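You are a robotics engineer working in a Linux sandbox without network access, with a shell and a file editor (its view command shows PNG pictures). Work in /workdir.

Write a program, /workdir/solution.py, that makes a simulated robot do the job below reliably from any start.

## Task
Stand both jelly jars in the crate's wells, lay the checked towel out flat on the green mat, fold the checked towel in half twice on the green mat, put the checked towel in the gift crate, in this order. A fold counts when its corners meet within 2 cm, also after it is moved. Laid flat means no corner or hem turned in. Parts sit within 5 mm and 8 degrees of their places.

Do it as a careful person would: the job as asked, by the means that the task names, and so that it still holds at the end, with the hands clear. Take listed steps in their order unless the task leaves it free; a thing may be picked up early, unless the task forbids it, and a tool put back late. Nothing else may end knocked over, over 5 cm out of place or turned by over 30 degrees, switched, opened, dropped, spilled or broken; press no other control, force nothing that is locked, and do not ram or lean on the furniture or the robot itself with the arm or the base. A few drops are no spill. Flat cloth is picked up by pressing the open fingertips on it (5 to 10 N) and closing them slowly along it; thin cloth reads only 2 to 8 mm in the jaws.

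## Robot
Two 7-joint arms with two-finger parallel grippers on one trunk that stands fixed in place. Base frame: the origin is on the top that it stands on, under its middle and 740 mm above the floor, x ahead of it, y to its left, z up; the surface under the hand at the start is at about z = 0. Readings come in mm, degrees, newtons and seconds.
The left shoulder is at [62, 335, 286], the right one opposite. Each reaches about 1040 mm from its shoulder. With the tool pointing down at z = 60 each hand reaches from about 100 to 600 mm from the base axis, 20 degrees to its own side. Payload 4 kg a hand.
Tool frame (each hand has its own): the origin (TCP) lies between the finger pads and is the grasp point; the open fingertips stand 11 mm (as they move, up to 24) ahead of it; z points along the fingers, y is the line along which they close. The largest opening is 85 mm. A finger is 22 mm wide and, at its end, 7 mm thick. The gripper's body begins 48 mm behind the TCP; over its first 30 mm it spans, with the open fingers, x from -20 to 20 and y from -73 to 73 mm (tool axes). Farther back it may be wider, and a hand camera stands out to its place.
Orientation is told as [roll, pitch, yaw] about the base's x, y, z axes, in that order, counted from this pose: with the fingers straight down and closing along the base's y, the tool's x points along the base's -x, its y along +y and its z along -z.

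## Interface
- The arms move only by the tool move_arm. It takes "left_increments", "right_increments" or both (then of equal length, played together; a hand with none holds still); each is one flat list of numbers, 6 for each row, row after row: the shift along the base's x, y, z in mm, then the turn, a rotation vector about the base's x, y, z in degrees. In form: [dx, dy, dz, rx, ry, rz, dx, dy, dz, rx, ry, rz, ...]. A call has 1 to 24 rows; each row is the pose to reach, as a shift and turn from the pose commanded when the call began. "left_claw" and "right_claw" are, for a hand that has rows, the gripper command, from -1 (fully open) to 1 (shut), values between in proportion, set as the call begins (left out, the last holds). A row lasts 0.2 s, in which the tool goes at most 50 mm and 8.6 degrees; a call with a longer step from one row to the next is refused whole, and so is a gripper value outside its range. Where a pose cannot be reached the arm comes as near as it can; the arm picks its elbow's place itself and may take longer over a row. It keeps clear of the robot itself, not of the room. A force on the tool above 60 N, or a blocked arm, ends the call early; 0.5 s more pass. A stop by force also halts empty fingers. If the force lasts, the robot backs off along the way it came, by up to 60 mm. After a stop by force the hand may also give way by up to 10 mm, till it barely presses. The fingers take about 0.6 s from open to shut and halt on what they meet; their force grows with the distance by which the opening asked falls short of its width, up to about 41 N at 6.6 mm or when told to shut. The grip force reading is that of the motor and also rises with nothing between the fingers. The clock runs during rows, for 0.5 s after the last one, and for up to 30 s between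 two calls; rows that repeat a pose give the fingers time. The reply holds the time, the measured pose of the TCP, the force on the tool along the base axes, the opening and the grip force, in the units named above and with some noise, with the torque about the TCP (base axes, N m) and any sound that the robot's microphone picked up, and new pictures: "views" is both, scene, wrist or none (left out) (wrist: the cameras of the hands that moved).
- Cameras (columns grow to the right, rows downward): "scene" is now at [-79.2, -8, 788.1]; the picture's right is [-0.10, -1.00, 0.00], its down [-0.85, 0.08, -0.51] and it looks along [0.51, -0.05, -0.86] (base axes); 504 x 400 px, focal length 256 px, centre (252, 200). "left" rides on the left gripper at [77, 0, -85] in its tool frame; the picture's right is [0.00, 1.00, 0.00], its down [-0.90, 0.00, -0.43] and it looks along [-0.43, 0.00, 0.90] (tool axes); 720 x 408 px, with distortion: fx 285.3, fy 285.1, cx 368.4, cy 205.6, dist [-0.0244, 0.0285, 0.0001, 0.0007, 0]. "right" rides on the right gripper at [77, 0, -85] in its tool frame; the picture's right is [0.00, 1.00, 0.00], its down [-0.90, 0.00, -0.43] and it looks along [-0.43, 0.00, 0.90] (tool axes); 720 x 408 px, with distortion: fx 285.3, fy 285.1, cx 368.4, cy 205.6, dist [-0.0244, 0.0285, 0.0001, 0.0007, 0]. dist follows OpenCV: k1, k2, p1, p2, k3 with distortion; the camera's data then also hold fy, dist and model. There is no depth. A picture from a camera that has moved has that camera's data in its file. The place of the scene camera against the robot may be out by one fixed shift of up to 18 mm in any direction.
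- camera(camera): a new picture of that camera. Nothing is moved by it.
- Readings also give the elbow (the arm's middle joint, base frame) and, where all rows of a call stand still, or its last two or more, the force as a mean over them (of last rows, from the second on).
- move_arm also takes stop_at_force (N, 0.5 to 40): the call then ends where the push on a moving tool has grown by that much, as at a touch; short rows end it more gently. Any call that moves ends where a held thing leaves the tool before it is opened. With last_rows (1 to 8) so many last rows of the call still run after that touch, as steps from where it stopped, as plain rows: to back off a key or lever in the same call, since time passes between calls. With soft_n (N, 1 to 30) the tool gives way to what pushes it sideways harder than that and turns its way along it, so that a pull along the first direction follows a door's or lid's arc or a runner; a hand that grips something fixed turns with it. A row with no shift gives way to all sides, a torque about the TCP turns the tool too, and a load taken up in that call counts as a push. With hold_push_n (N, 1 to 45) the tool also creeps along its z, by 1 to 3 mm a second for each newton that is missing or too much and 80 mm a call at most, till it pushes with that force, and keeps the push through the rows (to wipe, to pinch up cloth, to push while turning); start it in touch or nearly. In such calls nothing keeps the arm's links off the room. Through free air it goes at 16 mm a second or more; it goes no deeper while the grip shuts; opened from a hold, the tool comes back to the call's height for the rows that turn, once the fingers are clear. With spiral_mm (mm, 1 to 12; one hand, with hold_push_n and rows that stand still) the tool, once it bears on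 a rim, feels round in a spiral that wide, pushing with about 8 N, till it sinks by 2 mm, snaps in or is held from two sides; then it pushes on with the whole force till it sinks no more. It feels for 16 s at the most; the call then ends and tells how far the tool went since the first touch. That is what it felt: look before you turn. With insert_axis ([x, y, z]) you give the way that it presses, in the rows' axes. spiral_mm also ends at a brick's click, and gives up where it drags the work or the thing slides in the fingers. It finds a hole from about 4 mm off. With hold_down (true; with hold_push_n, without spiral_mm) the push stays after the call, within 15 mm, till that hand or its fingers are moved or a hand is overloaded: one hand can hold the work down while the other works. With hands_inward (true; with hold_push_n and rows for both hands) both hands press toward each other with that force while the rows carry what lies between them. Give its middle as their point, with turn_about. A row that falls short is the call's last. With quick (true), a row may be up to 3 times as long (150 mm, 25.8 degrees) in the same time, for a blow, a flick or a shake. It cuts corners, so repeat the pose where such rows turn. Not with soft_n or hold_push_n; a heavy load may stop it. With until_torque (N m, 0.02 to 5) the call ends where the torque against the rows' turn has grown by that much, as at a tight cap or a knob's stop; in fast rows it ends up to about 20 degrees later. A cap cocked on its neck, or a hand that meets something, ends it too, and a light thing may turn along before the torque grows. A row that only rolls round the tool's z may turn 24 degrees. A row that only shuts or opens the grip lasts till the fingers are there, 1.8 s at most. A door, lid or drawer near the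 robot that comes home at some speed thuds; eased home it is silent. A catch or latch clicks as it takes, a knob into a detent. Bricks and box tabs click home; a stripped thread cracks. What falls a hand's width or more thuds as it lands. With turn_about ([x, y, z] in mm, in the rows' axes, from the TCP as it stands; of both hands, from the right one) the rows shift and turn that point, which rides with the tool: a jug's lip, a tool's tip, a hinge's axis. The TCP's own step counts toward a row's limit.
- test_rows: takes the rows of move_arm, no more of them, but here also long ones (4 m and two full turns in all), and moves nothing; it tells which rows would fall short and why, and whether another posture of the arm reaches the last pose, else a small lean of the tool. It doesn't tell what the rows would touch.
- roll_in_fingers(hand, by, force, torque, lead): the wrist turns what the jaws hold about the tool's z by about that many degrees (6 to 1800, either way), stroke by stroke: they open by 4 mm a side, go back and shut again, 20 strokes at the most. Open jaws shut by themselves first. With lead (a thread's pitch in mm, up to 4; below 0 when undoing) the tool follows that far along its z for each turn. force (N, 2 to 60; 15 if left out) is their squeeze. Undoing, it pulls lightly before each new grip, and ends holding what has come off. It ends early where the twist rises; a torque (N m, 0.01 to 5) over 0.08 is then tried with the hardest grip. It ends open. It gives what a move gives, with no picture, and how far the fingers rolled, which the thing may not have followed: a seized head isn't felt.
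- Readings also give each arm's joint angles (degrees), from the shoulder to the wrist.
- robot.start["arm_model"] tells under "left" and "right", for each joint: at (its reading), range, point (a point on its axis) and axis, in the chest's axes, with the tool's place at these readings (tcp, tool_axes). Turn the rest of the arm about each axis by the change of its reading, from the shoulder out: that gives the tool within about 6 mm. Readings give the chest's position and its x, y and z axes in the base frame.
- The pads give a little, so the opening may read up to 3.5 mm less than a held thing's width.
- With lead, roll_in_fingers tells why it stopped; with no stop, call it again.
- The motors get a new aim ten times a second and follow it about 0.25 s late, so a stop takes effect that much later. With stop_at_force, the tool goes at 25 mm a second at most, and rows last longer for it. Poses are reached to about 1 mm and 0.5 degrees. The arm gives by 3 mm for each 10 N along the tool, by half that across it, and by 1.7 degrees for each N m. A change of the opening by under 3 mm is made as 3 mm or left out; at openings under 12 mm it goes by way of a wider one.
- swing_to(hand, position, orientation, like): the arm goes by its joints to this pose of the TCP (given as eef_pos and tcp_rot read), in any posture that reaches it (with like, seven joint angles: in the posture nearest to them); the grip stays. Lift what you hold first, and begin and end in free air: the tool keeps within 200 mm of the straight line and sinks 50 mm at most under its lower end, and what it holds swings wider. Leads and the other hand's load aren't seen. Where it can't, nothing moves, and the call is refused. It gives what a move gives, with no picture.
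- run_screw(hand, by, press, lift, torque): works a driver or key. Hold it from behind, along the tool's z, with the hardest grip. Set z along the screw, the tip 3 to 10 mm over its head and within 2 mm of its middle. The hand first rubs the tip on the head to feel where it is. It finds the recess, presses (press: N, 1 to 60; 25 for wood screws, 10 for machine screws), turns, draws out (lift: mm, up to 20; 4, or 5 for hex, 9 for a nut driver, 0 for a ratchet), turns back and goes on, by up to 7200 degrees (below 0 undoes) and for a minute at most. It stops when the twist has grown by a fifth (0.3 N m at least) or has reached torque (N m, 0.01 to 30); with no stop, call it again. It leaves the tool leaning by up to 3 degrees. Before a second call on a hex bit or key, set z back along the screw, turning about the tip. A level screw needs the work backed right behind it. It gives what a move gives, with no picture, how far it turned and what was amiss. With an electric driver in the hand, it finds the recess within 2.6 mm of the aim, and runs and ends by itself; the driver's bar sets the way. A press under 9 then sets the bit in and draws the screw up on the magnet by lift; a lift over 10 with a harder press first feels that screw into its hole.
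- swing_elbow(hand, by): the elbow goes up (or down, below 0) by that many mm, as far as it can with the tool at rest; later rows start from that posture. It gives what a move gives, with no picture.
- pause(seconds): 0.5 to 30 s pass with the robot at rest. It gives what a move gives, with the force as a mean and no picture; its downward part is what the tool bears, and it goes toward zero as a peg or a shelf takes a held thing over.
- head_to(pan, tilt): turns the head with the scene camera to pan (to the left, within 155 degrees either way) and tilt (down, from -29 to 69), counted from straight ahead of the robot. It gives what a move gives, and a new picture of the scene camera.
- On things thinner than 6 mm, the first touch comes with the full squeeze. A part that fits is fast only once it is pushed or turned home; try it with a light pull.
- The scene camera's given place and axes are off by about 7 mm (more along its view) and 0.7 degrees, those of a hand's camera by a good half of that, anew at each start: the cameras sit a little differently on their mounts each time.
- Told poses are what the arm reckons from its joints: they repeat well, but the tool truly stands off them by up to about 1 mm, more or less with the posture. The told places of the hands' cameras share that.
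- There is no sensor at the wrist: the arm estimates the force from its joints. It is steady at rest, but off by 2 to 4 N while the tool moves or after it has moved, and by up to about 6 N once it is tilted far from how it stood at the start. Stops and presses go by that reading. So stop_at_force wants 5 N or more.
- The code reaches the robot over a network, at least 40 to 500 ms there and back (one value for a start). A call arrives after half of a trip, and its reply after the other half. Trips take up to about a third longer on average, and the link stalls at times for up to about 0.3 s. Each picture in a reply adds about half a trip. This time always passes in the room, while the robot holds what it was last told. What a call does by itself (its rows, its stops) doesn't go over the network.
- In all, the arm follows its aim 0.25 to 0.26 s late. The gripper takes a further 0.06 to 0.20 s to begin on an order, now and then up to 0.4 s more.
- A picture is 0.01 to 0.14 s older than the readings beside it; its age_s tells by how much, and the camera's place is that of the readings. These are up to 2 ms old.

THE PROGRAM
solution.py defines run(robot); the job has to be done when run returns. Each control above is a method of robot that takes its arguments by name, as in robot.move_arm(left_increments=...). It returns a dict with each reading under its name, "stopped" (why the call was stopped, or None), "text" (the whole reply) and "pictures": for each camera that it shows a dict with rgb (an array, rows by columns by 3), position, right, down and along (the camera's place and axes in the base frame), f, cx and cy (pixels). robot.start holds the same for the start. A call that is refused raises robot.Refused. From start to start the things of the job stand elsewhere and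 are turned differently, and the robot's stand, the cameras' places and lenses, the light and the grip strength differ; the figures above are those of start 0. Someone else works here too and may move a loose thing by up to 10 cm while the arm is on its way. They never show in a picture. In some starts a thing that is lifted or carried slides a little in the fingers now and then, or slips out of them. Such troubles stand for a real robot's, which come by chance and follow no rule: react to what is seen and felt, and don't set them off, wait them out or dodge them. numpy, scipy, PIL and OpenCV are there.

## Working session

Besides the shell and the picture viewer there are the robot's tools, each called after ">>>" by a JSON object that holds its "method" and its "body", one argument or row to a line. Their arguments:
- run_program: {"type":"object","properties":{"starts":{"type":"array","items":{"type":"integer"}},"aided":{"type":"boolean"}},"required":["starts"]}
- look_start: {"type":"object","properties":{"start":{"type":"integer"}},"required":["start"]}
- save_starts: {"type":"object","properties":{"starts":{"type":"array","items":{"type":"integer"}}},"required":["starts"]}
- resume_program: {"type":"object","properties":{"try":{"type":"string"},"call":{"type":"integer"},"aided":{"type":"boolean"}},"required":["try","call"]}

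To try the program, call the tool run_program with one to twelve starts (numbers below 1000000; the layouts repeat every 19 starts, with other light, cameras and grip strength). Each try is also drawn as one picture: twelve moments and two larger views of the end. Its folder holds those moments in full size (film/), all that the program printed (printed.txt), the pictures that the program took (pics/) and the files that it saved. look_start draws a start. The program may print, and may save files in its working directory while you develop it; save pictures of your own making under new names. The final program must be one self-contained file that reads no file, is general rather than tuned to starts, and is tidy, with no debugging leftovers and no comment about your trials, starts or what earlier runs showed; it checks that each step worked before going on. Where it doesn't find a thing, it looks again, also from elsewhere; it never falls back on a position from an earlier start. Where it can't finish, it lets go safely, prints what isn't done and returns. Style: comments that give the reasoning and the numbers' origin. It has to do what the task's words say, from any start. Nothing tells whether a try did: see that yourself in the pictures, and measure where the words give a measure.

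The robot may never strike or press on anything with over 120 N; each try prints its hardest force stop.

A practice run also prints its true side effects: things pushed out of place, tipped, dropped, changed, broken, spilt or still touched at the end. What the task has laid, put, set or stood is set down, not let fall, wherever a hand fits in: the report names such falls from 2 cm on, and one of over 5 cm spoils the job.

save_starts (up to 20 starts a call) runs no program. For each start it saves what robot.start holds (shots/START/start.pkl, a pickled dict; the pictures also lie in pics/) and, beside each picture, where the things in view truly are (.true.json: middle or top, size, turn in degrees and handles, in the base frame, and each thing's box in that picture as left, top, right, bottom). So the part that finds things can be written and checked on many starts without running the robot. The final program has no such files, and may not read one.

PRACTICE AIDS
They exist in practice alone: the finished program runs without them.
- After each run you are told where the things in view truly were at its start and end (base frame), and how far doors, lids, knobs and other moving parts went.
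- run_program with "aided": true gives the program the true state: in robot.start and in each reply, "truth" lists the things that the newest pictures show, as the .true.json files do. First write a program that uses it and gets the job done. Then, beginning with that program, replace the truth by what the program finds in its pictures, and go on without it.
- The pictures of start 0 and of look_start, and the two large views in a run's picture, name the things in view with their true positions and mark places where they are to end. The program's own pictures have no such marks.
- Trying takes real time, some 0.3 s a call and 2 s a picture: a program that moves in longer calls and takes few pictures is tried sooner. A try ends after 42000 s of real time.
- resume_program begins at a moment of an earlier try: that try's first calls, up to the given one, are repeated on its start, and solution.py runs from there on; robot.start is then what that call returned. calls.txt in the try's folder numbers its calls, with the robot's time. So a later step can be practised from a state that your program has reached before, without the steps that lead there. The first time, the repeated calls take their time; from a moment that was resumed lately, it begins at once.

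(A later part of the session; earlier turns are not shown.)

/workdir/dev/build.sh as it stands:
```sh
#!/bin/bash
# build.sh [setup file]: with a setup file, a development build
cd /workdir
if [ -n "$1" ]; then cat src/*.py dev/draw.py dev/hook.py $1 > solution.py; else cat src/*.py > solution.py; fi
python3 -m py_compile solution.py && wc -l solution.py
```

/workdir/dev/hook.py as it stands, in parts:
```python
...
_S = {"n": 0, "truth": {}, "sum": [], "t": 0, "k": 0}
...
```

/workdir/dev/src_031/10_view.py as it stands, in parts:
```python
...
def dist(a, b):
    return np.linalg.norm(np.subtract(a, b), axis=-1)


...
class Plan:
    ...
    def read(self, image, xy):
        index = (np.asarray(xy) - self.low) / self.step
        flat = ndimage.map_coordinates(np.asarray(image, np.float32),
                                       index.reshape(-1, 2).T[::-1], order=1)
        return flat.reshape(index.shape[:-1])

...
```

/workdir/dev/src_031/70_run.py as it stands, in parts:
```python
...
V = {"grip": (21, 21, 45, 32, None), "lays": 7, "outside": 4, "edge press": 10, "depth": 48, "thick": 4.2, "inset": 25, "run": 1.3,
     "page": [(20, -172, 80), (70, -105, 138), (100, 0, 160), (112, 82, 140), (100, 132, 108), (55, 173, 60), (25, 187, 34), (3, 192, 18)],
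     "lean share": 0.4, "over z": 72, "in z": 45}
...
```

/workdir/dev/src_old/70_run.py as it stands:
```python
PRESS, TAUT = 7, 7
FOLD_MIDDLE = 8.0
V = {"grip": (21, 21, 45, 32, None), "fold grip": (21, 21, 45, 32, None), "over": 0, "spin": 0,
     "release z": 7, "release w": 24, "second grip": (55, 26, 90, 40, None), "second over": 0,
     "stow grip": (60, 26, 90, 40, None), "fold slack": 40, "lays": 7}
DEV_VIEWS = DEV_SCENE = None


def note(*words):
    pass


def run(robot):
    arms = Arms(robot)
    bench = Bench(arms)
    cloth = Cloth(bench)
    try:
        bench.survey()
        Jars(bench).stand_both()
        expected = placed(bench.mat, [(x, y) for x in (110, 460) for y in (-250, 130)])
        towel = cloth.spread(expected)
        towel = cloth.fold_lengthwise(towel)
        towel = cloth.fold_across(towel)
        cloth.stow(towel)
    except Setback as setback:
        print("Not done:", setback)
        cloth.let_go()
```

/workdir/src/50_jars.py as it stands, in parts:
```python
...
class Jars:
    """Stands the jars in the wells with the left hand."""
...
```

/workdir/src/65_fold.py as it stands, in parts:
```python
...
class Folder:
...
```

```bash
cd /workdir; cat src/65_fold.py src/70_run.py
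```

```text
# ---------------------------------------------------------------- folding and stowing

def carried(poses, middle, turn, z):
    """The hands' poses, moved to a new middle and turned as one rigid pair."""
    start, pivot = middle_of(poses), np.r_[0, 0, turn]
    return {hand: hand_pose(middle + placed(pivot, pose[:2] - start), z, pose[3] + turn, placed(pivot, pose[4:]))
            for hand, pose in poses.items()}


def middle_of(poses):
    return np.mean([pose[:2] for pose in poses.values()], 0)


def joined(*stations):
    """Paths through stations, each of which gives a pose or a path for each hand."""
    return {hand: [pose for station in stations for pose in np.reshape(station[hand], (-1, 6))]
            for hand in stations[0]}


def level_pair(points, z, yaws):
    poses = {hand: level_pose(hand, points[hand], z, yaws[hand]) for hand in HANDS}
    if any(pose is None for pose in poses.values()):
        raise Setback("the towel is out of reach")
    return poses


class CreaseGrip:
    """Both hands astride the long crease of the folded towel. A pinch from above takes the
    top layer alone; a finger that comes along the mat from outside pushes up all layers."""

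    def __init__(self, towel):
        right, _, _, left = towel.quad()
        along = unit(right - left)
        self.inward = left_of(along)
        self.opening = V["depth"] + V["outside"]
        points = {"left": towel.inside_edge(left + 25 * along, self.inward, V["depth"]),
                  "right": towel.inside_edge(right - 25 * along, self.inward, V["depth"])}
        self.held = level_pair(points, 0, {"left": bearing(along) + 360, "right": bearing(along)})

    def poses(self, closed, z=0):
        """The poses with the fingers closed by this share. The inner finger stays where it is,
        on the cloth, and the hand tilts to keep the outer one lower by the cloth's thickness."""
        width = self.opening * (1 - closed)
        tilt = min(np.degrees(V["thick"] / (width + 7)), 1.8 * V["thick"])
        return {hand: hand_pose(pose[:2] - width / 2 * self.inward, z, pose[3], pose[4:] - tilt * self.inward)
                for hand, pose in self.held.items()}


class Folder:
    def __init__(self, cloth):
        self.cloth, self.bench, self.arms = cloth, cloth.bench, cloth.arms

    def check_reach(self, poses, *stations):
        if not self.arms.can_follow(joined(self.arms.over(poses), *stations)):
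            raise Setback("the arms cannot follow the fold")

    def follow(self, stations, step):
        self.arms.move(joined(*stations), step=step, views=DEV_VIEWS)
        if not self.cloth.holds(stations[0]):
            raise Setback("the towel slipped from the fingers")

    def release(self, hands, way):
        """Open, with room on the side to which the standing crease falls, and rise."""
        arms = self.arms
        arms.move({hand: [shifted(arms.pose(hand), 8 * way)] for hand in hands}, dict.fromkeys(hands, 36), rest=1)
        arms.move({hand: [shifted(arms.pose(hand), z=TRAVEL)] for hand in hands}, step=25, views=DEV_VIEWS)

    def fold_lengthwise(self, towel):
        arms, mat = self.arms, self.bench.mat
        near_right, far_right, far_left, near_left = towel.quad()
        points = {"left": towel.halfway(far_left, near_left, V["inset"]), "right": towel.halfway(near_right, far_right, V["inset"])}
        across = bearing(points["left"] - points["right"])
        poses = level_pair(points, 0, {"left": across, "right": across - 360})
        half = dist(*points.values()) / 2
        ends = level_pair({hand: placed(mat, CREASE + (19, SIDE[hand] * half)) for hand in HANDS}, 14,
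                          {"left": mat[2] + 90, "right": mat[2] - 270})
        out, drop = heading(mat[2]), TOWEL_SHORT / 2 - 25
        def before_end(back, z):
            return {hand: shifted(pose, back * out, z) for hand, pose in ends.items()}
        up = [{hand: shifted(pose, z=drop + 22) for hand, pose in poses.items()}, before_end(V["run"] * drop, drop + 22)]
        down = [before_end(0.86 * drop, 0.76 * drop), before_end(22, 34), ends]
        self.check_reach(poses, *up, *down)
        arms.move(arms.over({hand: shifted(pose, z=60) for hand, pose in poses.items()}), dict.fromkeys(HANDS, 51))
        arms.move({hand: [touching(pose, 6)] for hand, pose in poses.items()}, step=35)
        arms.move(dict.fromkeys(HANDS, []), rest=3, hold_push_n=PRESS)
        arms.move(dict.fromkeys(HANDS, []), dict.fromkeys(HANDS, 0), rest=4, hold_push_n=PRESS)
        self.follow([{hand: shifted(arms.pose(hand), z=28) for hand in HANDS}], 15)
        self.follow(up, 30)
        self.follow(down, 24)
        self.release(["left"], -out)
        return half

    def fold_across(self, half):
        arms, mat = self.arms, self.bench.mat
        arms.move(arms.over({"left": self.bench.parked("left")}))
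        path = []
        for x, y, z in V["page"]:
            out = np.array([x + 19, y * half / 192])
            azimuth = mat[2] + (bearing(out) if z > 20 else 90)
            rise = np.degrees(np.arctan2(z - 18, np.linalg.norm(out)))
            path.append({"right": hand_pose(placed(mat, CREASE + out), z, azimuth - 180, -V["lean share"] * rise * heading(azimuth))})
        self.follow(path[:4], 25)
        self.follow(path[4:], 25)
        self.release(["right"], -heading(mat[2]))
        return self.look()

    def look(self):
        corners = CREASE + [(x, y) for x in (-25, TOWEL_SHORT / 2 + 25) for y in (-30, TOWEL_LONG / 2 + 30)]
        towel = self.bench.look_at_towel(placed(self.bench.mat, corners), 10.0)
        note("towel", towel)
        self.cloth.misfit(towel, (TOWEL_SHORT / 2, TOWEL_LONG / 2))
        return towel

    def straddle(self, grip):
        arms = self.arms
        arms.move(arms.over(grip.poses(0, 70)), dict.fromkeys(HANDS, grip.opening))
        arms.move({hand: [touching(pose, 6)] for hand, pose in grip.poses(0).items()}, step=35)
        arms.move(dict.fromkeys(HANDS, []), rest=3, hold_push_n=V["edge press"], views=DEV_VIEWS)
        for closed in (0.22, 0.45, 0.7, 1):
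            arms.move({hand: [shifted(pose, z=arms.pose(hand)[2])] for hand, pose in grip.poses(closed).items()},
                      dict.fromkeys(HANDS, grip.opening * (1 - closed)), rest=1 + 2 * (closed == 1),
                      hold_push_n=V["edge press"], views=DEV_VIEWS if closed == 1 else None)
        self.follow([{hand: shifted(arms.pose(hand), -8 * grip.inward, 26) for hand in HANDS}], 15)

    def stow(self, towel):
        arms, bench = self.arms, self.bench
        grip = CreaseGrip(towel)
        poses, tail = grip.held, TOWEL_SHORT / 2 - V["depth"]
        turn = wrapped(bench.crate[2] - 90 - bearing(grip.inward))
        # The hem is drawn straight on, like a trailer's axle, round a pivot in line with it.
        hem = middle_of(poses) + tail * grip.inward
        radius = local_to(bench.crate, hem)[0] - BAY_MIDDLE[0]
        pivot = hem + radius * left_of(grip.inward)
        curve = []
        for part in np.linspace(0.125, 1, 8):
            z = 30 + (V["over z"] - 30) * part
            lead = tail - 0.45 * (z - 15)
            hands = hem - lead * grip.inward
            curve.append(carried(poses, placed(np.r_[pivot, part * turn], hands - pivot), part * turn, z))
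        def at(y, z): return carried(poses, placed(bench.crate, BAY_MIDDLE + (0, y)), turn, z)
        wall, end = -BAY_SIZE[1] / 2, TOWEL_SHORT / 4 - V["depth"] + 8
        curve = [pair for pair in curve if local_to(bench.crate, middle_of(pair))[1] < wall + 10]
        inside = [at(wall + 30, V["over z"]), at(wall + 70, V["in z"]), at(end - 15, 28), at(end, 22)]
        self.check_reach(grip.poses(0), *curve, *inside)
        self.straddle(grip)
        self.follow(curve[:2], 20)
        self.follow(curve[2:], 20)
        self.follow(inside[:2], 18)
        self.follow(inside[2:], 18)
        self.release(HANDS, left_of(heading(bench.crate[2])))
        bench.look({"left": camera_pose(bench.crate[:2] + (60, 20), 340, 180, 15), "right": bench.parked("right")})


CREASE = np.array([25.0, -40])

PRESS, TAUT = 7, 7
FOLD_MIDDLE = 8.0
V = {"grip": (21, 21, 45, 32, None), "lays": 7, "outside": 4, "edge press": 10, "depth": 48, "thick": 4.2, "inset": 25, "run": 1.3,
     "page": [(20, -172, 80), (70, -105, 138), (100, 0, 160), (112, 82, 140), (100, 132, 108), (55, 173, 60), (25, 187, 34), (3, 192, 18)],
     "lean share": 0.4, "over z": 72, "in z": 45}
DEV_VIEWS = DEV_SCENE = None


def note(*words):
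    pass


def run(robot):
    arms = Arms(robot)
    bench = Bench(arms)
    cloth = Cloth(bench)
    try:
        bench.survey()
        Jars(bench).stand_both()
        expected = placed(bench.mat, [(x, y) for x in (110, 460) for y in (-250, 130)])
        towel = cloth.spread(expected)
        folder = Folder(cloth)
        towel = folder.fold_across(folder.fold_lengthwise(towel))
        folder.stow(towel)
    except Setback as setback:
        print("Not done:", setback)
        cloth.let_go()
```

```bash
cd /workdir; cat src/50_jars.py; cat dev/hook.py; cat dev/mock2.py; cat dev/lays.py dev/seq.py
```

```text
# ---------------------------------------------------------------- the jars

class Jars:
    """Stands the jars in the wells with the left hand."""

    def __init__(self, bench):
        self.bench, self.arms = bench, bench.arms

    def lids_in(self, view, z=JAR_HEIGHT):
        return find_lids(view, *WORK_AREA, z)

    def take_stock(self):
        """The numbers of the wells that have no jar in them, and the loose jars' places."""
        bench = self.bench
        eye = camera_pose(placed(bench.crate, (150, 60)), 420, 180, 12)
        views = bench.look({"left": eye, "right": bench.parked("right")})
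        bench.find(CRATE, [views["left"]], "left")
        wells = placed(bench.crate, WELLS)
        seated = self.lids_in(views["left"], JAR_HEIGHT + CRATE_FLOOR)
        # A jar has 3 mm of play in its well; one that stands on the rim seems far further off.
        empty = [i for i, well in enumerate(wells) if all(dist(well, lid) > 7 for lid in seated)]
        filled = np.delete(wells, empty, 0)
        loose = []
        for view in itertools.chain([views["left"]], bench.search("left") if empty else []):
            loose += [lid for lid in self.lids_in(view)
                      if all(dist(lid, known) > 30 for known in [*filled, *loose])]
            if len(loose) >= len(empty):
                break
        return empty, loose

    def stand_both(self):
        for _ in range(7):
            empty, loose = self.take_stock()
            if not empty:
                return
            if not loose:
                break
            wells = placed(self.bench.crate, WELLS)
            jar = min(loose, key=lambda place: dist(place, wells[empty[0]]))
            others = [p for p in loose if p is not jar] + list(np.delete(wells, empty, 0))
            try:
                self.pick(jar, others)
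                self.seat(empty[0], others)
            except Setback as setback:
                print("Trying a jar again:", setback)
            self.let_go()
        raise Setback("a jar is not in its well")

    def grasp_pose(self, jar, others):
        """The hand faces the shoulder unless that brings a finger close to another jar."""
        facing = 180 + bearing(jar - (62, 335))
        options = []
        for yaw in (facing + np.array([0, -30, 30, -60, 60, -90, 90])).clip(40, 250):
            pose = level_pose("left", jar, JAR_GRASP, yaw)
            fingers = jar + np.outer([-55, 55], left_of(heading(yaw)))
            room = min([dist(fingers, other).min() for other in others] + [JAR_RADIUS + 35])
            if pose is not None:
                # It is the pads, not the leaning fingers' tips, that go round the jar's axis.
                pose[:2] += jar - tool_frame(pose)[0][:2]
                options.append((np.hypot(*pose[4:]) / 4 - room, len(options), pose))
        if not options:
            raise Setback("a jar is out of reach")
        return min(options)[2]

    def pick(self, jar, others):
        arms = self.arms
        height = 160
        for _ in range(8):
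            pose = self.grasp_pose(jar, others)
            way = [shifted(pose, z=height)]
            arms.move(arms.over({"left": way[0]}) if height > 100 else {"left": way},
                      {"left": OPEN}, rest=1, views="wrist")
            lids = [lid for lid in self.lids_in(self.bench.view("left")) if dist(lid, jar) < 125
                    and all(dist(lid, other) > 25 for other in others)]
            if not lids:
                if height > 160:
                    break
                height = 260
                continue
            lid = min(lids, key=lambda place: dist(place, jar))
            moved, jar = dist(lid, jar), lid
            if height < 100 and moved < 8:
                pose = self.grasp_pose(jar, others)
                if not arms.move({"left": [shifted(pose, z=height - 4), pose]}, stop_at_force=12):
                    raise Setback("the fingers met something on the way down")
                arms.move({"left": []}, {"left": 0}, rest=3)
                return self.check_grip()
            # The open tips stand 12 mm short of the shut ones, so 16 mm over the lid.
            height = JAR_HEIGHT + 4 if moved < 25 else 160
        raise Setback("the jar is not where it was seen")

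    def check_grip(self):
        if abs(self.arms.width("left") - 2 * JAR_RADIUS) > 6:
            raise Setback("the jar is not between the fingers")

    def seat(self, number, others):
        arms, bench = self.arms, self.bench
        start = arms.pose("left")
        well = placed(bench.crate, WELLS[number])
        way = np.linspace(start[:2], well, 40)
        crowded = any(dist(way, other).min() < 100 for other in others)
        clearance = (JAR_HEIGHT + CRATE_FLOOR if crowded else CRATE.height) + 14

        def above(place, z):
            # The lean is kept, in the hand's own frame, so that the jar stays upright.
            turn = 180 + bench.crate[2] - start[3]
            pivot = np.array([0, 0, turn])
            grip = placed(pivot, start[:2] - tool_frame(start)[0][:2])
            return hand_pose(place + grip, start[2] + z, start[3] + turn, placed(pivot, start[4:]))

        arms.move({"left": [shifted(start, z=start[2] + clearance)]}, step=30)
        self.check_grip()
        arms.move({"left": [above(well, clearance)]}, step=35)
        # The jaws centre the jar across the well, but along the fingers it may sit askew.
        for nudge in (0, -3.5, 3.5):
            self.check_grip()
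            aim = well + nudge * heading(bench.crate[2])
            arms.move({"left": [above(aim, CRATE.height + 12)]}, rest=1)
            arms.move({"left": [above(aim, CRATE_FLOOR - 8)]}, step=8, stop_at_force=8)
            if arms.pose("left")[2] - start[2] < (CRATE.height + CRATE_FLOOR) / 2:
                return
            arms.move({"left": [above(aim, CRATE.height + 12)]})
        arms.move({"left": [above(well, clearance), shifted(start, z=start[2] + clearance)]})
        raise Setback("the jar does not go into its well")

    def let_go(self):
        """Stand a jar that is still held on whatever is below it, open, and rise."""
        arms = self.arms
        if abs(arms.width("left") - 2 * JAR_RADIUS) < 6 and arms.pose("left")[2] > JAR_GRASP + CRATE_FLOOR + 3:
            arms.try_move({"left": [shifted(arms.pose("left"), z=JAR_GRASP - 4)]}, step=8, stop_at_force=8)
        arms.try_move({"left": []}, {"left": 78}, rest=2)
        arms.try_move({"left": [shifted(arms.pose("left"), z=TRAVEL)]})


# ================================================================ development only
import builtins, json, time, traceback
np.set_printoptions(precision=1, suppress=True, linewidth=250)
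_LOG = open("log.txt", "w")
_S = {"n": 0, "truth": {}, "sum": [], "t": 0, "k": 0}
def _log(*a): builtins.print(*a, file=_LOG, flush=True)
def print(*a):
    _log("PRINT", *a); _S["sum"].append(" ".join(map(str, a))[:110])
def _truth_line():
    t = _S["truth"].get("checked towel")
    if not t: return ""
    c = np.array(t["own_corners"], float); d = dist(c[:, None], c)
    return f"open {t['lies_open']} top {t['top_z']} own {c.astype(int).tolist()} d03 {d[0,3]:.0f} d12 {d[1,2]:.0f} d01 {d[0,1]:.0f} d23 {d[2,3]:.0f} dmax {d.max():.0f}"
def note(*a):
    if a[0] == "towel":
        t = a[1]; tr = _S["truth"].get("checked towel", {}); _S["k"] += 1
        im = draw(t, tr.get("own_corners", []))
        cv2.putText(im, f"{_S['n']} a{t.area/436/297:.2f} {tr.get('lies_open','')}", (100, 130), 0, .6, (0, 255, 255), 2)
        cv2.imwrite(f"t{_S['k']:02d}_{_S['n']:03d}.png", im)
        _log("TOWEL", _S["n"], f"area {t.area/436/297:.2f}", _truth_line())
        c = np.array(tr.get("own_corners", np.zeros((4, 3))), float); d = dist(c[:, None], c)
        _S["sum"].append(f"{t.area/436/297:.2f}" + (f"[{d[0,3]:.0f},{d[1,2]:.0f},{d[0,1]:.0f},{d[2,3]:.0f}]" if d[0, 3] + d[1, 2] < 150 and tr and _S["k"] > 1 else ""))
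    else: _log("NOTE", *a)
class _Proxy:
    def __init__(s, robot):
        s.r, s.start, s.Refused = robot, robot.start, robot.Refused; s.arms = Arms(s); s.keep(robot.start)
    def keep(s, st):
        for t in st.get("truth") or []: _S["truth"][t["name"]] = t
    def __getattr__(s, name):
        def call(**k):
            import sys
            f = sys._getframe(1); names = []
            while f and len(names) < 4:
                names.append(f.f_code.co_name); f = f.f_back
            tag = ".".join([n for n in names if n not in ("move", "can_follow", "call", "run", "_run", "follow")][:2][::-1])
            st = getattr(s.r, name)(**k); _S["n"] += 1
            if name == "test_rows":
                _log(_S["n"], "test", st["text"][:260]); return st
            s.keep(st)
            if "time" in st: s.arms.reading = st; _S["t"] = st["time"]
            opts = {a: (round(float(b), 2) if isinstance(b, float) else b) for a, b in k.items() if "increments" not in a and a != "views"}
            _log(_S["n"], tag, "t", _S["t"], opts or "", "STOP " + st["stopped"][:60] if st.get("stopped") else "",
                 *[f"{h[0]}:{s.arms.pose(h)} F{st[h+'_contact_force']} w{st[h+'_grip_width']} q{np.array(st[h+'_joint angles'])[[0,1,2,4,6]].astype(int)}" for h in HANDS if h + "_increments" in k])
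            for c, p in (st.get("pictures") or {}).items():
                cv2.imwrite(f"p{_S['n']:03d}_{tag.split('.')[-1]}_{c}.png", np.asarray(p["rgb"])[..., ::-1])
                json.dump({"cam": {a: np.array(b).tolist() for a, b in p.items() if a != "rgb"}, "truth": st.get("truth")},
                          open(f"p{_S['n']:03d}_{tag.split('.')[-1]}_{c}.json", "w"))
            if st.get("pictures") and st.get("truth") and any(w in tag for w in ("turn_over", "smooth_out", "stow", "fold", "carry", "probe", "hang", "shake", "straddle", "release", "page", "scoop")): _log("      ", _truth_line())
            return st
        return call
STARTS={(569,264):0,(537,324):1,(558,366):2,(414,348):3,(558,291):4,(276,435):5,(602,305):6,(473,343):7,(602,107):8,(477,364):9,(503,331):10,(503,233):11,(502,411):12,(398,402):13,(352,363):14,(379,381):15,(236,285):16,(469,362):16,(262,369):17,(502,362):18}
def which(robot):
    for t in robot.start.get('truth') or []:
        if 'jar' in t['name'] and tuple(int(v) for v in t['centre'][:2]) in STARTS: return STARTS[tuple(int(v) for v in t['centre'][:2])]
_run = run
def run(robot):
    t0 = time.time()
    try:
        setup(which(robot))
        _run(_Proxy(robot))
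    except Exception:
        _log(traceback.format_exc()); _S["sum"].append(traceback.format_exc()[-400:])
    builtins.print(" | ".join(_S["sum"]), f"| sim {_S['t']:.0f}s wall {time.time()-t0:.0f}s")
def resumed(mat, crate, left, right):
    def survey(self):
        self.boxes.update({MAT: np.array(mat), CRATE: np.array(crate)})
        self.mounts.update(left=np.array(left), right=np.array(right))
    Bench.survey = survey
    Jars.stand_both = lambda self: None
import sys; sys.path.insert(0,'/workdir/dev'); from mock import *
import cv2
def rot(a): a=np.radians(a); return np.array([[np.cos(a),-np.sin(a)],[np.sin(a),np.cos(a)]])
class Mock2(Mock):
    def __init__(s,k,script):
        super().__init__(k); T=s.start['truth']
        s.M=np.array([t for t in T if 'mat' in t['name']][0]['top'][:2]); s.C=s.M+[18,405]
        s.J=[np.array([*t['centre'][:2],82.]) for t in T if 'jar' in t['name']]; s.held=None
        s.heap=np.array([t for t in T if 'towel' in t['name']][0]['corners'])[:,:2]; s.script=script; s.stage=0; s.cloth=False
        s.hook=Mock2.after
    def towel(s,P):
        if s.stage==0:
            m=np.array([cv2.pointPolygonTest(s.heap.astype(np.float32),(0,0),False)]); img=np.zeros((400,400),np.uint8)
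            cv2.fillPoly(img,[((s.heap+[0,800])/3).astype(np.int32)],1); i=np.clip(((P+[0,800])/3).astype(int),0,399)
            return img[i[...,1],i[...,0]]>0,P@rot(33)
        c,a,size=s.script[min(s.stage,len(s.script))-1]; L=(P-s.M-c)@rot(a)+np.array(size)/2
        return ((L>0)&(L<size)).all(-1),np.minimum(L,size-L)
    def render(s,st,h):
        p=dict(s.start['pictures'][h])
        if h=='scene': return p
        R=Rot.from_euler('xyz',st[h+'_tcp_rot'],degrees=True).as_matrix()@R0
        p['position']=np.array(st[h+'_eef_pos'])+R@[77,0,-85]
        for k,v in(('right',[0,1,0]),('down',[-.9026,0,-.4305]),('along',[-.4305,0,.9026])): p[k]=R@v
        p['dist']=[0]*5; u,v=np.meshgrid(np.arange(720),np.arange(408))
        ray=((u-p['cx'])/p['f'])[...,None]*p['right']+((v-p['cy'])/p['fy'])[...,None]*p['down']+p['along']
        at=lambda z:p['position'][:2]+ray[...,:2]*((z-p['position'][2])/np.minimum(ray[...,2:],-.01))
        im=np.zeros((408,720,3))+130
        im[(np.abs(at(2)-s.M)<[195,270]).all(-1)]=(100,135,85)
        im[(np.abs(at(40)-s.C)<[173.5,104]).all(-1)]=(220,160,95)
        m,L=s.towel(at(3)); d=((L-22.7)%36<18).sum(-1)
        im[m]=np.array([(245,230,200),(245,190,140),(240,140,50)])[d[m]]
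        for j in s.J:
            r=np.linalg.norm(at(j[2])-j[:2],axis=-1); im[r<25.5]=(200,150,50); im[r<21]=(245,240,230)
        p['rgb']=cv2.GaussianBlur(im,(0,0),.7).astype(np.uint8); return p
    def after(s,st,k):
        for h in('left','right'):
            if h+'_increments' not in k: continue
            P=np.array(st[h+'_eef_pos'])
            if k.get(h+'_claw')==1:
                near=[j for j in s.J if np.linalg.norm(j[:2]-P[:2])<10]
                if near: s.held=near[0]; st[h+'_grip_width']=55.7
                else: s.cloth=True
            elif h+'_claw' in k:
                if s.held is not None: s.held[2]=87; s.held=None
                if s.cloth: s.cloth=False; s.stage+=1
            if h=='left' and s.held is not None: s.held[:]=P+[0,0,18]
        if k.get('views') in('wrist','both'): st['pictures']={h:s.render(st,h) for h in('left','right') if h+'_increments' in k}
    def camera(s,camera):
        st=dict(s.st); st['pictures']={camera:s.render(st,camera)}; return st
    def test_rows(s,**k):
        for h in('left','right'):
            if h+'_increments' not in k: continue
            rows=np.array(k[h+'_increments']).reshape(-1,6); assert len(rows)<=24
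        return {'text':'every row is in reach'}
if __name__=='__main__':
    for k in map(int,sys.argv[1:]):
        m=load(); F=(297,436)
        r=Mock2(k,[((110,20),85,F),((30,0),16,F),((60,10),-3,F),((24,10),2,F),((98,10),1,(148,436)),((98,118),1,(148,218)),((-16,405),90,(148,218))])
        r.script[2]=((60,10),-3,F); del r.script[2]
        m.run(r); print(os.getcwd())
import sys,re
# one line per lay
for run in sys.argv[1:]:
    print(run); cur=None; out=[]
    for l in open(f'/workdir/runs/{run}/log.txt'):
        l=re.sub(' +',' ',l.rstrip()).replace('[ ','[').replace('.]',']').replace('. ',' ')
        if l.startswith('TOWEL'): cur=[f" {l.split()[1]} a{l.split()[3]}"]; out.append(cur); nf=0
        elif cur is None: continue
        elif l.startswith('NOTE option'):
            if l.endswith('False'): nf+=1
            else: cur.append((f'x{nf} ' if nf else '')+l[12:-5].replace('turn ','t').replace('way ','w').replace('drop ','d').replace('yaws ','').replace('.0 ',' ').replace(', ',','))
        elif l.startswith('NOTE span'): cur.append('sp'+'>'.join(str(round(float(v))) for v in l.split()[2:4]))
        elif l.startswith('PRINT'): cur.append('!'+l[30:].replace('stopped in ','').replace('the held thing left the tool','LEFT')[:34])
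        elif re.match(r'\d+ \S*pinch t \S+ (STOP.*?)?[lr]:',l): cur.append('w'+'/'.join(re.findall(r' w(\S+)',l)))
    for c in out: print(' '.join(c))
import sys,glob,cv2,numpy as np
rows=[]
for run in sys.argv[1:]:
    ims=[cv2.resize(cv2.imread(f)[60:580,60:610],None,fx=.55,fy=.55,interpolation=cv2.INTER_AREA) for f in sorted(glob.glob(f'/workdir/runs/{run}/t[0-9]*.png'))]
    for i,im in enumerate(ims): cv2.putText(im,run[9:]+f'.{i+1}',(2,14),0,.5,(255,255,255),2)
    while len(ims)%5: ims.append(ims[0]*0)
    rows+=[np.hstack(ims[i:i+5]) for i in range(0,len(ims),5)]
cv2.imwrite('/workdir/view/a.png',np.vstack(rows))
```

```bash
cd /workdir; cat dev/mock.py; cat dev/cl.py; cat dev/draw.py
```

```text
import sys, pickle, json, numpy as np, os, importlib.util, tempfile
from scipy.spatial.transform import Rotation as Rot
sys.path.insert(0,'/workdir/dev'); import kin
R0=np.diag([-1.,1,-1])
class Refused(Exception): pass
class Mock:
    Refused=Refused
    def __init__(s,k,truth=True):
        s.start=pickle.load(open(f'/workdir/shots/{k}/start.pkl','rb'))
        if truth: s.start['truth']=json.load(open(f'/workdir/shots/{k}/pics/000_scene.true.json'))['things']
        s.st=dict(s.start); s.q={h:np.array(s.start[h+'_joint angles']) for h in('left','right')}; s.n=0; s.hook=None
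    def move_arm(s,**k):
        st=dict(s.st); st['pictures']={}; s.n+=1; m=3 if k.get('quick') else 1
        for h in('left','right'):
            if h+'_increments' not in k: continue
            rows=np.array(k[h+'_increments']).reshape(-1,6); assert 1<=len(rows)<=24
            p0=np.array(st[h+'_eef_pos']); Ra=Rot.from_euler('xyz',st[h+'_tcp_rot'],degrees=True); last=np.zeros(6); worst=0
            for r in rows:
                assert np.linalg.norm(r[:3]-last[:3])<=50*m,(s.n,r,last)
                assert np.degrees((Rot.from_rotvec(r[3:],degrees=True)*Rot.from_rotvec(last[3:],degrees=True).inv()).magnitude())<=8.6*m,(s.n,r,last)
                last=r; R=Rot.from_rotvec(r[3:],degrees=True)*Ra
                pass
            if worst>3: print('   IK call',s.n,h,'err',round(worst),s.q[h].round(),(p0+r[:3]).round())
            st[h+'_eef_pos']=(p0+r[:3]).tolist(); st[h+'_tcp_rot']=R.as_euler('xyz',degrees=True).tolist()
            if h+'_claw' in k: st[h+'_grip_width']=max(2,(1-k[h+'_claw'])*42.5)
        st['time']=round(st['time']+0.2*len(rows)+0.7,1)
        if s.hook: s.hook(s,st,k)
        s.st=st; return st
def load():
    os.chdir(tempfile.mkdtemp()); sp=importlib.util.spec_from_file_location('sol','/workdir/solution.py'); m=importlib.util.module_from_spec(sp); sp.loader.exec_module(m); return m
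import sys,re
# compact log: cl.py run [from]
L=open(f'/workdir/runs/{sys.argv[1]}/log.txt').read().split('\n'); out=[]
for l in L:
    m=re.match(r'(\d+) (\S+) t ',l)
    if m:
        hs=re.findall(r'([lr]):\[([^\]]*)\] F\[([^\]]*)\] w(\S+)',l)
        st=re.search(r'STOP.{40}',l)
        out.append(f"{m[1]} {m[2].split('.')[-1]} "+' '.join(h+str([round(float(v)) for v in p.split()[:3]]).replace(' ','')+'w'+w for h,p,f,w in hs)+(st[0] if st else ''))
    elif l.startswith('   ') and 'own' in l: out[-1]+=' '+re.search(r'own (.*?\]\])',l)[1].replace(' ','')+' d'+re.search(r'd03 (\d+)',l)[1]+','+re.search(r'd12 (\d+)',l)[1]+','+re.search(r'dmax (\d+)',l)[1]
    elif 'every row is' not in l: out.append(re.sub(' +',' ',l)[:200])
print('\n'.join(out[int(sys.argv[2]) if len(sys.argv)>2 else 0:]))

def draw(t,truth=(),marks=()):
    im=t.plan.rgb[...,::-1].astype(np.uint8).transpose(1,0,2)[::-1,::-1].copy(); H,W=im.shape[:2]
    def px(xy):
        i=np.round((np.array(xy[:2])-t.plan.low)/t.plan.step).astype(int); return (int(W-1-i[1]),int(H-1-i[0]))
    if t.area:
        for q,w,n in zip(t.line,t.hem,left_of(t.tangent)):
            cv2.line(im,px(q),px(q-n*(1+10*abs(w))),(0,0,0) if abs(w)<.55 else (0,255,0) if w>0 else (255,0,255),1)
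        for p in t.tips():
            cv2.circle(im,px(p.point),3,(0,0,255),-1)
            for h in p.hems: cv2.line(im,px(p.point),px(p.point+40*h),(255,0,0),2)
            if p.quality: cv2.putText(im,f'{p.quality:.1f}',px(p.point+25*p.inward),0,.5,(0,0,0),2)
        for (s,a,b),c in zip(ranked_pairs(t),((255,255,0),(160,120,0))):
            cv2.line(im,px(a.point),px(b.point),c,1); cv2.putText(im,f'{s:.0f}',px((a.point+b.point)/2),0,.45,c,2)
    for i,q in enumerate(truth): cv2.circle(im,px(q),6,(255,255,255),1); cv2.putText(im,str(i),px(np.array(q[:2])+[6,-6]),0,.45,(255,0,0),1)
    for q in marks: cv2.drawMarker(im,px(q),(0,0,0),cv2.MARKER_CROSS,9,2)
    return im
```

```bash
cd /workdir; python3 - <<'E'
s=open('dev/mock.py').read()
s=s.replace("def load():","""    def swing_to(s,hand,position,orientation,like=None):
        st=dict(s.st); st['pictures']={}; st[hand+'_eef_pos']=list(position); st[hand+'_tcp_rot']=list(orientation); s.st=st; return st
def load():""")
open('dev/mock.py','w').write(s)
E
cat > dev/b2.py <<'E'
def setup(k):
    global DEV_VIEWS, DEV_SCENE
    DEV_VIEWS, DEV_SCENE = "wrist", "scene"
    V["lays"] = 10
    Jars.stand_both = lambda self: None
    V["grip"] = [(35, 20, 0, 50, None), (18, 35, 90, 50, None), (33, 33, 45, 50, None)][k % 3]
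    if k in (0, 2, 4, 7, 10, 14): V["page"][-1] = (11, 192, 18); V["page"][-2] = (31, 187, 34)
    _S["sum"].append(f"k{k} g{k%3} page {V['page'][-1][0]}")
_stow = Folder.stow
def stow(self, towel):
    _stow(self, towel); c = np.array(_S["truth"]["checked towel"]["own_corners"], float); _S["sum"].append(f"END {dist(c[:, None], c).max():.0f}")
Folder.stow = stow
E
dev/build.sh dev/b2.py; time python3 dev/mock2.py 0 1
```

```text
1547 solution.py
k0 g0 page 11 | 0.17 | 0.99 | 0.99 | 0.99 | 0.47 | END 280 | sim 191s wall 10s
/tmp/tmpysksm832
k1 g1 page 3 | 0.16 | 0.99 | 0.99 | 0.99 | 0.47 | END 240 | sim 200s wall 9s
/tmp/tmp0b5a6jx2
real	0m19.956s
user	0m21.843s
sys	0m0.397s
```

>>> {"method": "run_program", "body": {
  "starts": [0,1,2,3,4,5,7,9,10,11,14,18],
  "aided": true
}}

```text
start 0: the program ran to its end; ended at 464 s after 169 calls; force stops 0; side effects: none; picture: runs/036_start0/film.png
truly, at the start (base frame, mm): cactus jelly jar middle [569.0, 264.0, 41.0], turned -40.0 degrees; cactus jelly jar middle [441.0, 357.0, 41.0], turned 64.0 degrees; checked towel middle [578.0, -309.0, 25.0], its own corners [[684.0, -408.0, 25.0], [593.0, -399.0, 1.0], [488.0, -209.0, 1.0], [617.0, -369.0, 46.0]], 19% lying open; green mat top [285.0, -220.0, 2.0], turned 90.0 degrees; gift crate top [269.0, 185.0, 5.0], turned 90.0 degrees; gift crate middle [303.0, 185.0, 20.0], turned 90.0 degrees
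truly, at the end (base frame, mm): cactus jelly jar middle [569.0, 264.0, 41.0], turned -40.0 degrees; cactus jelly jar middle [441.0, 357.0, 41.0], turned 64.0 degrees; checked towel middle [585.0, -161.0, 10.0], its own corners [[686.0, -193.0, 1.0], [485.0, -206.0, 1.0], [483.0, -36.0, 22.0], [683.0, -12.0, 1.0]], 51% lying open; green mat top [285.0, -220.0, 2.0], turned 90.0 degrees; gift crate top [269.0, 185.0, 5.0], turned 90.0 degrees; gift crate middle [303.0, 185.0, 20.0], turned 90.0 degrees
k0 g0 page 11 | 0.19 | 0.53 | 0.49 | 0.50 | 0.59 | 0.73 | 0.68 | 0.65 | 0.54 | 0.43 | Not done: the towel does not lie flat | sim 463s wall 3621s

start 1: the program ran to its end; ended at 100 s after 29 calls; force stops 0; side effects: gift towel on the floor; picture: runs/036_start1/film.png
truly, at the start (base frame, mm): cactus jelly jar middle [537.0, 324.0, 41.0], turned -132.0 degrees; cactus jelly jar middle [447.0, 370.0, 41.0], turned 177.0 degrees; checked towel middle [593.0, -257.0, 26.0], its own corners [[711.0, -332.0, 23.0], [637.0, -345.0, 1.0], [519.0, -190.0, 2.0], [674.0, -308.0, 37.0]], 19% lying open; green mat top [285.0, -220.0, 2.0], turned 90.0 degrees; gift crate top [269.0, 185.0, 5.0], turned 90.0 degrees; gift crate middle [303.0, 185.0, 20.0], turned 90.0 degrees
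truly, at the end (base frame, mm): cactus jelly jar middle [537.0, 324.0, 41.0], turned -132.0 degrees; cactus jelly jar middle [447.0, 370.0, 41.0], turned 177.0 degrees; green mat top [285.0, -220.0, 2.0], turned 90.0 degrees; gift crate top [269.0, 185.0, 5.0], turned 90.0 degrees; gift crate middle [303.0, 185.0, 20.0], turned 90.0 degrees
k1 g1 page 3 | 0.18 | Not done: the towel is nowhere to be seen whole | sim 100s wall 574s

start 2: the program ran to its end; ended at 414 s after 166 calls; force stops 0; side effects: none; picture: runs/036_start2/film.png
truly, at the start (base frame, mm): cactus jelly jar middle [558.0, 366.0, 41.0], turned 148.0 degrees; cactus jelly jar middle [370.0, 410.0, 41.0], turned -112.0 degrees; checked towel middle [608.0, -293.0, 25.0], its own corners [[690.0, -415.0, 14.0], [601.0, -389.0, 12.0], [572.0, -209.0, 4.0], [649.0, -346.0, 46.0]], 19% lying open; green mat top [285.0, -220.0, 2.0], turned 90.0 degrees; gift crate top [269.0, 185.0, 5.0], turned 90.0 degrees; gift crate middle [303.0, 185.0, 20.0], turned 90.0 degrees
truly, at the end (base frame, mm): cactus jelly jar middle [558.0, 366.0, 41.0], turned 148.0 degrees; cactus jelly jar middle [370.0, 410.0, 41.0], turned -112.0 degrees; checked towel middle [450.0, -179.0, 3.0], its own corners [[306.0, 36.0, 3.0], [593.0, 28.0, 3.0], [596.0, -393.0, 1.0], [313.0, -376.0, 3.0]], 97% lying open; green mat top [285.0, -220.0, 2.0], turned 90.0 degrees; gift crate top [269.0, 185.0, 5.0], turned 90.0 degrees; gift crate middle [303.0, 185.0, 20.0], turned 90.0 degrees
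k2 g2 page 11 | 0.18 | 0.65 | 0.82 | 0.78 | 0.97 | 0.96 | 0.95 | 0.92 | 0.96 | 0.95 | Not done: the towel does not lie flat | sim 414s wall 2937s

start 3: the program ran to its end; ended at 431 s after 168 calls; force stops 0; side effects: none; picture: runs/036_start3/film.png
truly, at the start (base frame, mm): cactus jelly jar middle [414.0, 348.0, 41.0], turned -21.0 degrees; cactus jelly jar middle [305.0, 411.0, 41.0], turned -103.0 degrees; checked towel middle [564.0, -214.0, 24.0], its own corners [[678.0, -309.0, 15.0], [581.0, -306.0, 11.0], [468.0, -123.0, 3.0], [620.0, -260.0, 58.0]], 20% lying open; green mat top [285.0, -220.0, 2.0], turned 90.0 degrees; gift crate top [269.0, 185.0, 5.0], turned 90.0 degrees; gift crate middle [303.0, 185.0, 20.0], turned 90.0 degrees
truly, at the end (base frame, mm): cactus jelly jar middle [414.0, 348.0, 41.0], turned -21.0 degrees; cactus jelly jar middle [305.0, 411.0, 41.0], turned -103.0 degrees; checked towel middle [427.0, -167.0, 5.0], its own corners [[497.0, -369.0, 1.0], [299.0, -354.0, 3.0], [293.0, 54.0, 3.0], [578.0, 29.0, 8.0]], 89% lying open; green mat top [285.0, -220.0, 2.0], turned 90.0 degrees; gift crate top [269.0, 185.0, 5.0], turned 90.0 degrees; gift crate middle [303.0, 185.0, 20.0], turned 90.0 degrees
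k3 g0 page 3 | 0.20 | 0.50 | 0.45 | 0.58 | 0.71 | 0.76 | 0.78 | 0.74 | 0.94 | 0.94 | Not done: the towel does not lie flat | sim 431s wall 3037s

start 4: the program ran to its end; ended at 407 s after 162 calls; force stops 1, the hardest at 67 N; side effects: none; picture: runs/036_start4/film.png
truly, at the start (base frame, mm): cactus jelly jar middle [558.0, 291.0, 41.0], turned 145.0 degrees; cactus jelly jar middle [402.0, 381.0, 41.0], turned -11.0 degrees; checked towel middle [635.0, -311.0, 22.0], its own corners [[726.0, -433.0, 18.0], [639.0, -435.0, 1.0], [592.0, -214.0, 1.0], [697.0, -307.0, 3.0]], 21% lying open; green mat top [285.0, -270.0, 2.0], turned 90.0 degrees; gift crate top [269.0, 135.0, 5.0], turned 90.0 degrees; gift crate middle [303.0, 135.0, 20.0], turned 90.0 degrees
truly, at the end (base frame, mm): cactus jelly jar middle [558.0, 291.0, 41.0], turned 145.0 degrees; cactus jelly jar middle [402.0, 381.0, 41.0], turned -11.0 degrees; checked towel middle [435.0, -193.0, 5.0], its own corners [[555.0, 35.0, 6.0], [314.0, -23.0, 3.0], [323.0, -419.0, 3.0], [580.0, -387.0, 1.0]], 82% lying open; green mat top [285.0, -270.0, 2.0], turned 90.0 degrees; gift crate top [269.0, 135.0, 5.0], turned 90.0 degrees; gift crate middle [303.0, 135.0, 20.0], turned 90.0 degrees
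k4 g1 page 11 | 0.20 | 0.21 | Trying the towel again: the left hand fell short | 0.20 | 0.41 | 0.54 | Trying the towel again: the left hand fell short | 0.57 | Trying the towel again: the fingers shut on nothing | 0.52 | 0.80 | 0.44 | 0.83 | Not done: the towel does not lie flat | sim 407s wall 2938s

start 5: the program ran to its end; ended at 450 s after 170 calls; force stops 1, the hardest at 68 N; side effects: none; picture: runs/036_start5/film.png
truly, at the start (base frame, mm): cactus jelly jar middle [276.0, 435.0, 41.0], turned -103.0 degrees; cactus jelly jar middle [405.0, 373.0, 41.0], turned 177.0 degrees; checked towel middle [578.0, -328.0, 23.0], its own corners [[662.0, -442.0, 20.0], [566.0, -426.0, 1.0], [465.0, -234.0, 9.0], [634.0, -407.0, 37.0]], 21% lying open; green mat top [285.0, -220.0, 2.0], turned 90.0 degrees; gift crate top [269.0, 185.0, 5.0], turned 90.0 degrees; gift crate middle [303.0, 185.0, 20.0], turned 90.0 degrees
truly, at the end (base frame, mm): cactus jelly jar middle [276.0, 435.0, 41.0], turned -103.0 degrees; cactus jelly jar middle [405.0, 373.0, 41.0], turned 177.0 degrees; checked towel middle [457.0, -187.0, 3.0], its own corners [[594.0, 21.0, 1.0], [309.0, 18.0, 4.0], [320.0, -402.0, 3.0], [590.0, -381.0, 5.0]], 96% lying open; green mat top [285.0, -220.0, 2.0], turned 90.0 degrees; gift crate top [269.0, 185.0, 5.0], turned 90.0 degrees; gift crate middle [303.0, 185.0, 20.0], turned 90.0 degrees
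k5 g2 page 3 | 0.20 | Trying the towel again: the left hand fell short | 0.21 | 0.32 | 0.58 | 0.85 | Trying the towel again: stopped in row 5 (left hand): the held thing left the tool; the commanded pose is now  | 0.72 | 0.94 | 0.95 | 0.96 | 0.96 | Not done: the towel does not lie flat | sim 450s wall 3061s

start 7: the program ran to its end; ended at 380 s after 162 calls; force stops 0; side effects: none; picture: runs/036_start7/film.png
truly, at the start (base frame, mm): cactus jelly jar middle [473.0, 343.0, 41.0], turned 130.0 degrees; cactus jelly jar middle [281.0, 343.0, 41.0], turned -121.0 degrees; checked towel middle [612.0, -312.0, 19.0], its own corners [[735.0, -411.0, 16.0], [636.0, -414.0, 5.0], [522.0, -248.0, 1.0], [665.0, -242.0, 24.0]], 22% lying open; green mat top [285.0, -270.0, 2.0], turned 90.0 degrees; gift crate top [269.0, 135.0, 5.0], turned 90.0 degrees; gift crate middle [303.0, 135.0, 20.0], turned 90.0 degrees
truly, at the end (base frame, mm): cactus jelly jar middle [473.0, 343.0, 41.0], turned 130.0 degrees; cactus jelly jar middle [281.0, 343.0, 41.0], turned -121.0 degrees; checked towel middle [306.0, -265.0, 5.0], its own corners [[434.0, -491.0, 5.0], [165.0, -462.0, 12.0], [174.0, -42.0, 5.0], [455.0, -56.0, 3.0]], 91% lying open; green mat top [285.0, -270.0, 2.0], turned 90.0 degrees; gift crate top [269.0, 135.0, 5.0], turned 90.0 degrees; gift crate middle [303.0, 135.0, 20.0], turned 90.0 degrees
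k7 g1 page 11 | 0.23 | 0.71 | 0.79 | 0.97 | 0.87 | 0.90 | 0.89 | 0.97 | 0.89 | 0.96 | Not done: the towel does not lie flat | sim 380s wall 2489s

start 9: the program ran to its end; ended at 504 s after 175 calls; force stops 0; side effects: none; picture: runs/036_start9/film.png
truly, at the start (base frame, mm): cactus jelly jar middle [477.0, 364.0, 41.0], turned 172.0 degrees; cactus jelly jar middle [311.0, 368.0, 41.0], turned -85.0 degrees; checked towel middle [553.0, -285.0, 24.0], its own corners [[637.0, -416.0, 14.0], [543.0, -401.0, 1.0], [442.0, -173.0, 3.0], [610.0, -253.0, 54.0]], 23% lying open; green mat top [285.0, -220.0, 2.0], turned 90.0 degrees; gift crate top [269.0, 185.0, 5.0], turned 90.0 degrees; gift crate middle [303.0, 185.0, 20.0], turned 90.0 degrees
truly, at the end (base frame, mm): cactus jelly jar middle [477.0, 364.0, 41.0], turned 172.0 degrees; cactus jelly jar middle [311.0, 368.0, 41.0], turned -85.0 degrees; checked towel middle [553.0, -164.0, 8.0], its own corners [[608.0, -247.0, 4.0], [419.0, -305.0, 8.0], [426.0, 25.0, 3.0], [674.0, 47.0, 2.0]], 74% lying open; green mat top [285.0, -220.0, 2.0], turned 90.0 degrees; gift crate top [269.0, 185.0, 5.0], turned 90.0 degrees; gift crate middle [303.0, 185.0, 20.0], turned 90.0 degrees
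k9 g0 page 3 | 0.23 | 0.48 | 0.45 | 0.80 | 0.86 | 0.61 | 0.68 | 0.63 | 0.82 | 0.79 | Not done: the towel does not lie flat | sim 504s wall 3790s

start 10: the program ran to its end; ended at 398 s after 159 calls; force stops 0; side effects: none; picture: runs/036_start10/film.png
truly, at the start (base frame, mm): cactus jelly jar middle [503.0, 331.0, 41.0], turned -52.0 degrees; cactus jelly jar middle [343.0, 267.0, 41.0], turned 154.0 degrees; checked towel middle [579.0, -367.0, 21.0], its own corners [[683.0, -474.0, 15.0], [629.0, -474.0, 19.0], [497.0, -275.0, 1.0], [633.0, -388.0, 48.0]], 23% lying open; green mat top [285.0, -320.0, 2.0], turned 90.0 degrees; gift crate top [269.0, 85.0, 5.0], turned 90.0 degrees; gift crate middle [303.0, 85.0, 20.0], turned 90.0 degrees
truly, at the end (base frame, mm): cactus jelly jar middle [503.0, 331.0, 41.0], turned -52.0 degrees; cactus jelly jar middle [343.0, 267.0, 41.0], turned 154.0 degrees; checked towel middle [314.0, -313.0, 5.0], its own corners [[229.0, -94.0, 3.0], [453.0, -97.0, 11.0], [456.0, -530.0, 6.0], [182.0, -519.0, 6.0]], 88% lying open; green mat top [285.0, -320.0, 2.0], turned 90.0 degrees; gift crate top [269.0, 85.0, 5.0], turned 90.0 degrees; gift crate middle [303.0, 85.0, 20.0], turned 90.0 degrees
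k10 g1 page 11 | 0.22 | 0.53 | 0.69 | 0.97 | 0.88 | 0.92 | 0.90 | 0.97 | 0.89 | 0.94 | Not done: the towel does not lie flat | sim 398s wall 2656s

start 11: the program ran to its end; ended at 389 s after 161 calls; force stops 0; side effects: none; picture: runs/036_start11/film.png
truly, at the start (base frame, mm): cactus jelly jar middle [503.0, 233.0, 41.0], turned 82.0 degrees; cactus jelly jar middle [267.0, 314.0, 41.0], turned -141.0 degrees; checked towel middle [531.0, -277.0, 20.0], its own corners [[663.0, -339.0, 12.0], [572.0, -373.0, 1.0], [395.0, -270.0, 3.0], [617.0, -300.0, 25.0]], 23% lying open; green mat top [235.0, -270.0, 2.0], turned 90.0 degrees; gift crate top [219.0, 135.0, 5.0], turned 90.0 degrees; gift crate middle [253.0, 135.0, 20.0], turned 90.0 degrees
truly, at the end (base frame, mm): cactus jelly jar middle [503.0, 233.0, 41.0], turned 82.0 degrees; cactus jelly jar middle [267.0, 314.0, 41.0], turned -141.0 degrees; checked towel middle [260.0, -254.0, 4.0], its own corners [[126.0, -465.0, 3.0], [402.0, -462.0, 3.0], [403.0, -41.0, 4.0], [126.0, -46.0, 7.0]], 98% lying open; green mat top [235.0, -270.0, 2.0], turned 90.0 degrees; gift crate top [219.0, 135.0, 5.0], turned 90.0 degrees; gift crate middle [253.0, 135.0, 20.0], turned 90.0 degrees
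k11 g2 page 3 | 0.23 | 0.53 | 0.79 | 0.97 | 0.94 | 0.96 | 0.95 | 0.93 | 0.95 | 0.96 | Not done: the towel does not lie flat | sim 389s wall 2747s

start 14: the program ran to its end; ended at 468 s after 164 calls; force stops 0; side effects: none; picture: runs/036_start14/film.png
truly, at the start (base frame, mm): cactus jelly jar middle [352.0, 363.0, 41.0], turned 134.0 degrees; cactus jelly jar middle [241.0, 369.0, 41.0], turned 99.0 degrees; checked towel middle [567.0, -307.0, 21.0], its own corners [[688.0, -391.0, 6.0], [610.0, -407.0, 1.0], [472.0, -226.0, 1.0], [613.0, -372.0, 38.0]], 21% lying open; green mat top [235.0, -270.0, 2.0], turned 90.0 degrees; gift crate top [219.0, 135.0, 5.0], turned 90.0 degrees; gift crate middle [253.0, 135.0, 20.0], turned 90.0 degrees
truly, at the end (base frame, mm): cactus jelly jar middle [352.0, 363.0, 41.0], turned 134.0 degrees; cactus jelly jar middle [241.0, 369.0, 41.0], turned 99.0 degrees; checked towel middle [264.0, -270.0, 4.0], its own corners [[401.0, -488.0, 3.0], [146.0, -455.0, 6.0], [136.0, -53.0, 7.0], [413.0, -70.0, 6.0]], 95% lying open; green mat top [235.0, -270.0, 2.0], turned 90.0 degrees; gift crate top [219.0, 135.0, 5.0], turned 90.0 degrees; gift crate middle [253.0, 135.0, 20.0], turned 90.0 degrees
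k14 g2 page 11 | 0.21 | 0.53 | 0.85 | 0.95 | 0.98 | 0.97 | 0.97 | 0.97 | 0.95 | 0.97 | Not done: the towel does not lie flat | sim 467s wall 3275s

start 18: the program ran to its end; ended at 63 s after 23 calls; force stops 0; side effects: none; picture: runs/036_start18/film.png
truly, at the start (base frame, mm): cactus jelly jar middle [502.0, 362.0, 41.0], turned 11.0 degrees; cactus jelly jar middle [308.0, 383.0, 41.0], turned 7.0 degrees; checked towel middle [578.0, -341.0, 27.0], its own corners [[660.0, -450.0, 19.0], [568.0, -422.0, 4.0], [536.0, -258.0, 1.0], [565.0, -369.0, 61.0]], 18% lying open; green mat top [285.0, -220.0, 2.0], turned 90.0 degrees; gift crate top [269.0, 185.0, 5.0], turned 90.0 degrees; gift crate middle [303.0, 185.0, 20.0], turned 90.0 degrees
truly, at the end (base frame, mm): cactus jelly jar middle [502.0, 362.0, 41.0], turned 11.0 degrees; cactus jelly jar middle [308.0, 383.0, 41.0], turned 7.0 degrees; checked towel middle [547.0, -242.0, 7.0], its own corners [[587.0, -466.0, 16.0], [406.0, -357.0, 6.0], [497.0, 7.0, 1.0], [539.0, -112.0, 2.0]], 53% lying open; green mat top [285.0, -220.0, 2.0], turned 90.0 degrees; gift crate top [269.0, 185.0, 5.0], turned 90.0 degrees; gift crate middle [303.0, 185.0, 20.0], turned 90.0 degrees
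k18 g0 page 3 | 0.18 | 0.52 | option", round(-cost), a.point.round(), round(a.quality, 1), b.point.round(), round(b.quality, 1), "turn", round(lay.turn), "way", str(lay.way) + "L" * lay.last,
                                                                                                                                                            ~~~~^~~~~~~~~~
TypeError: can't multiply sequence by non-int of type 'numpy.bool'
 | sim 63s wall 435s
```

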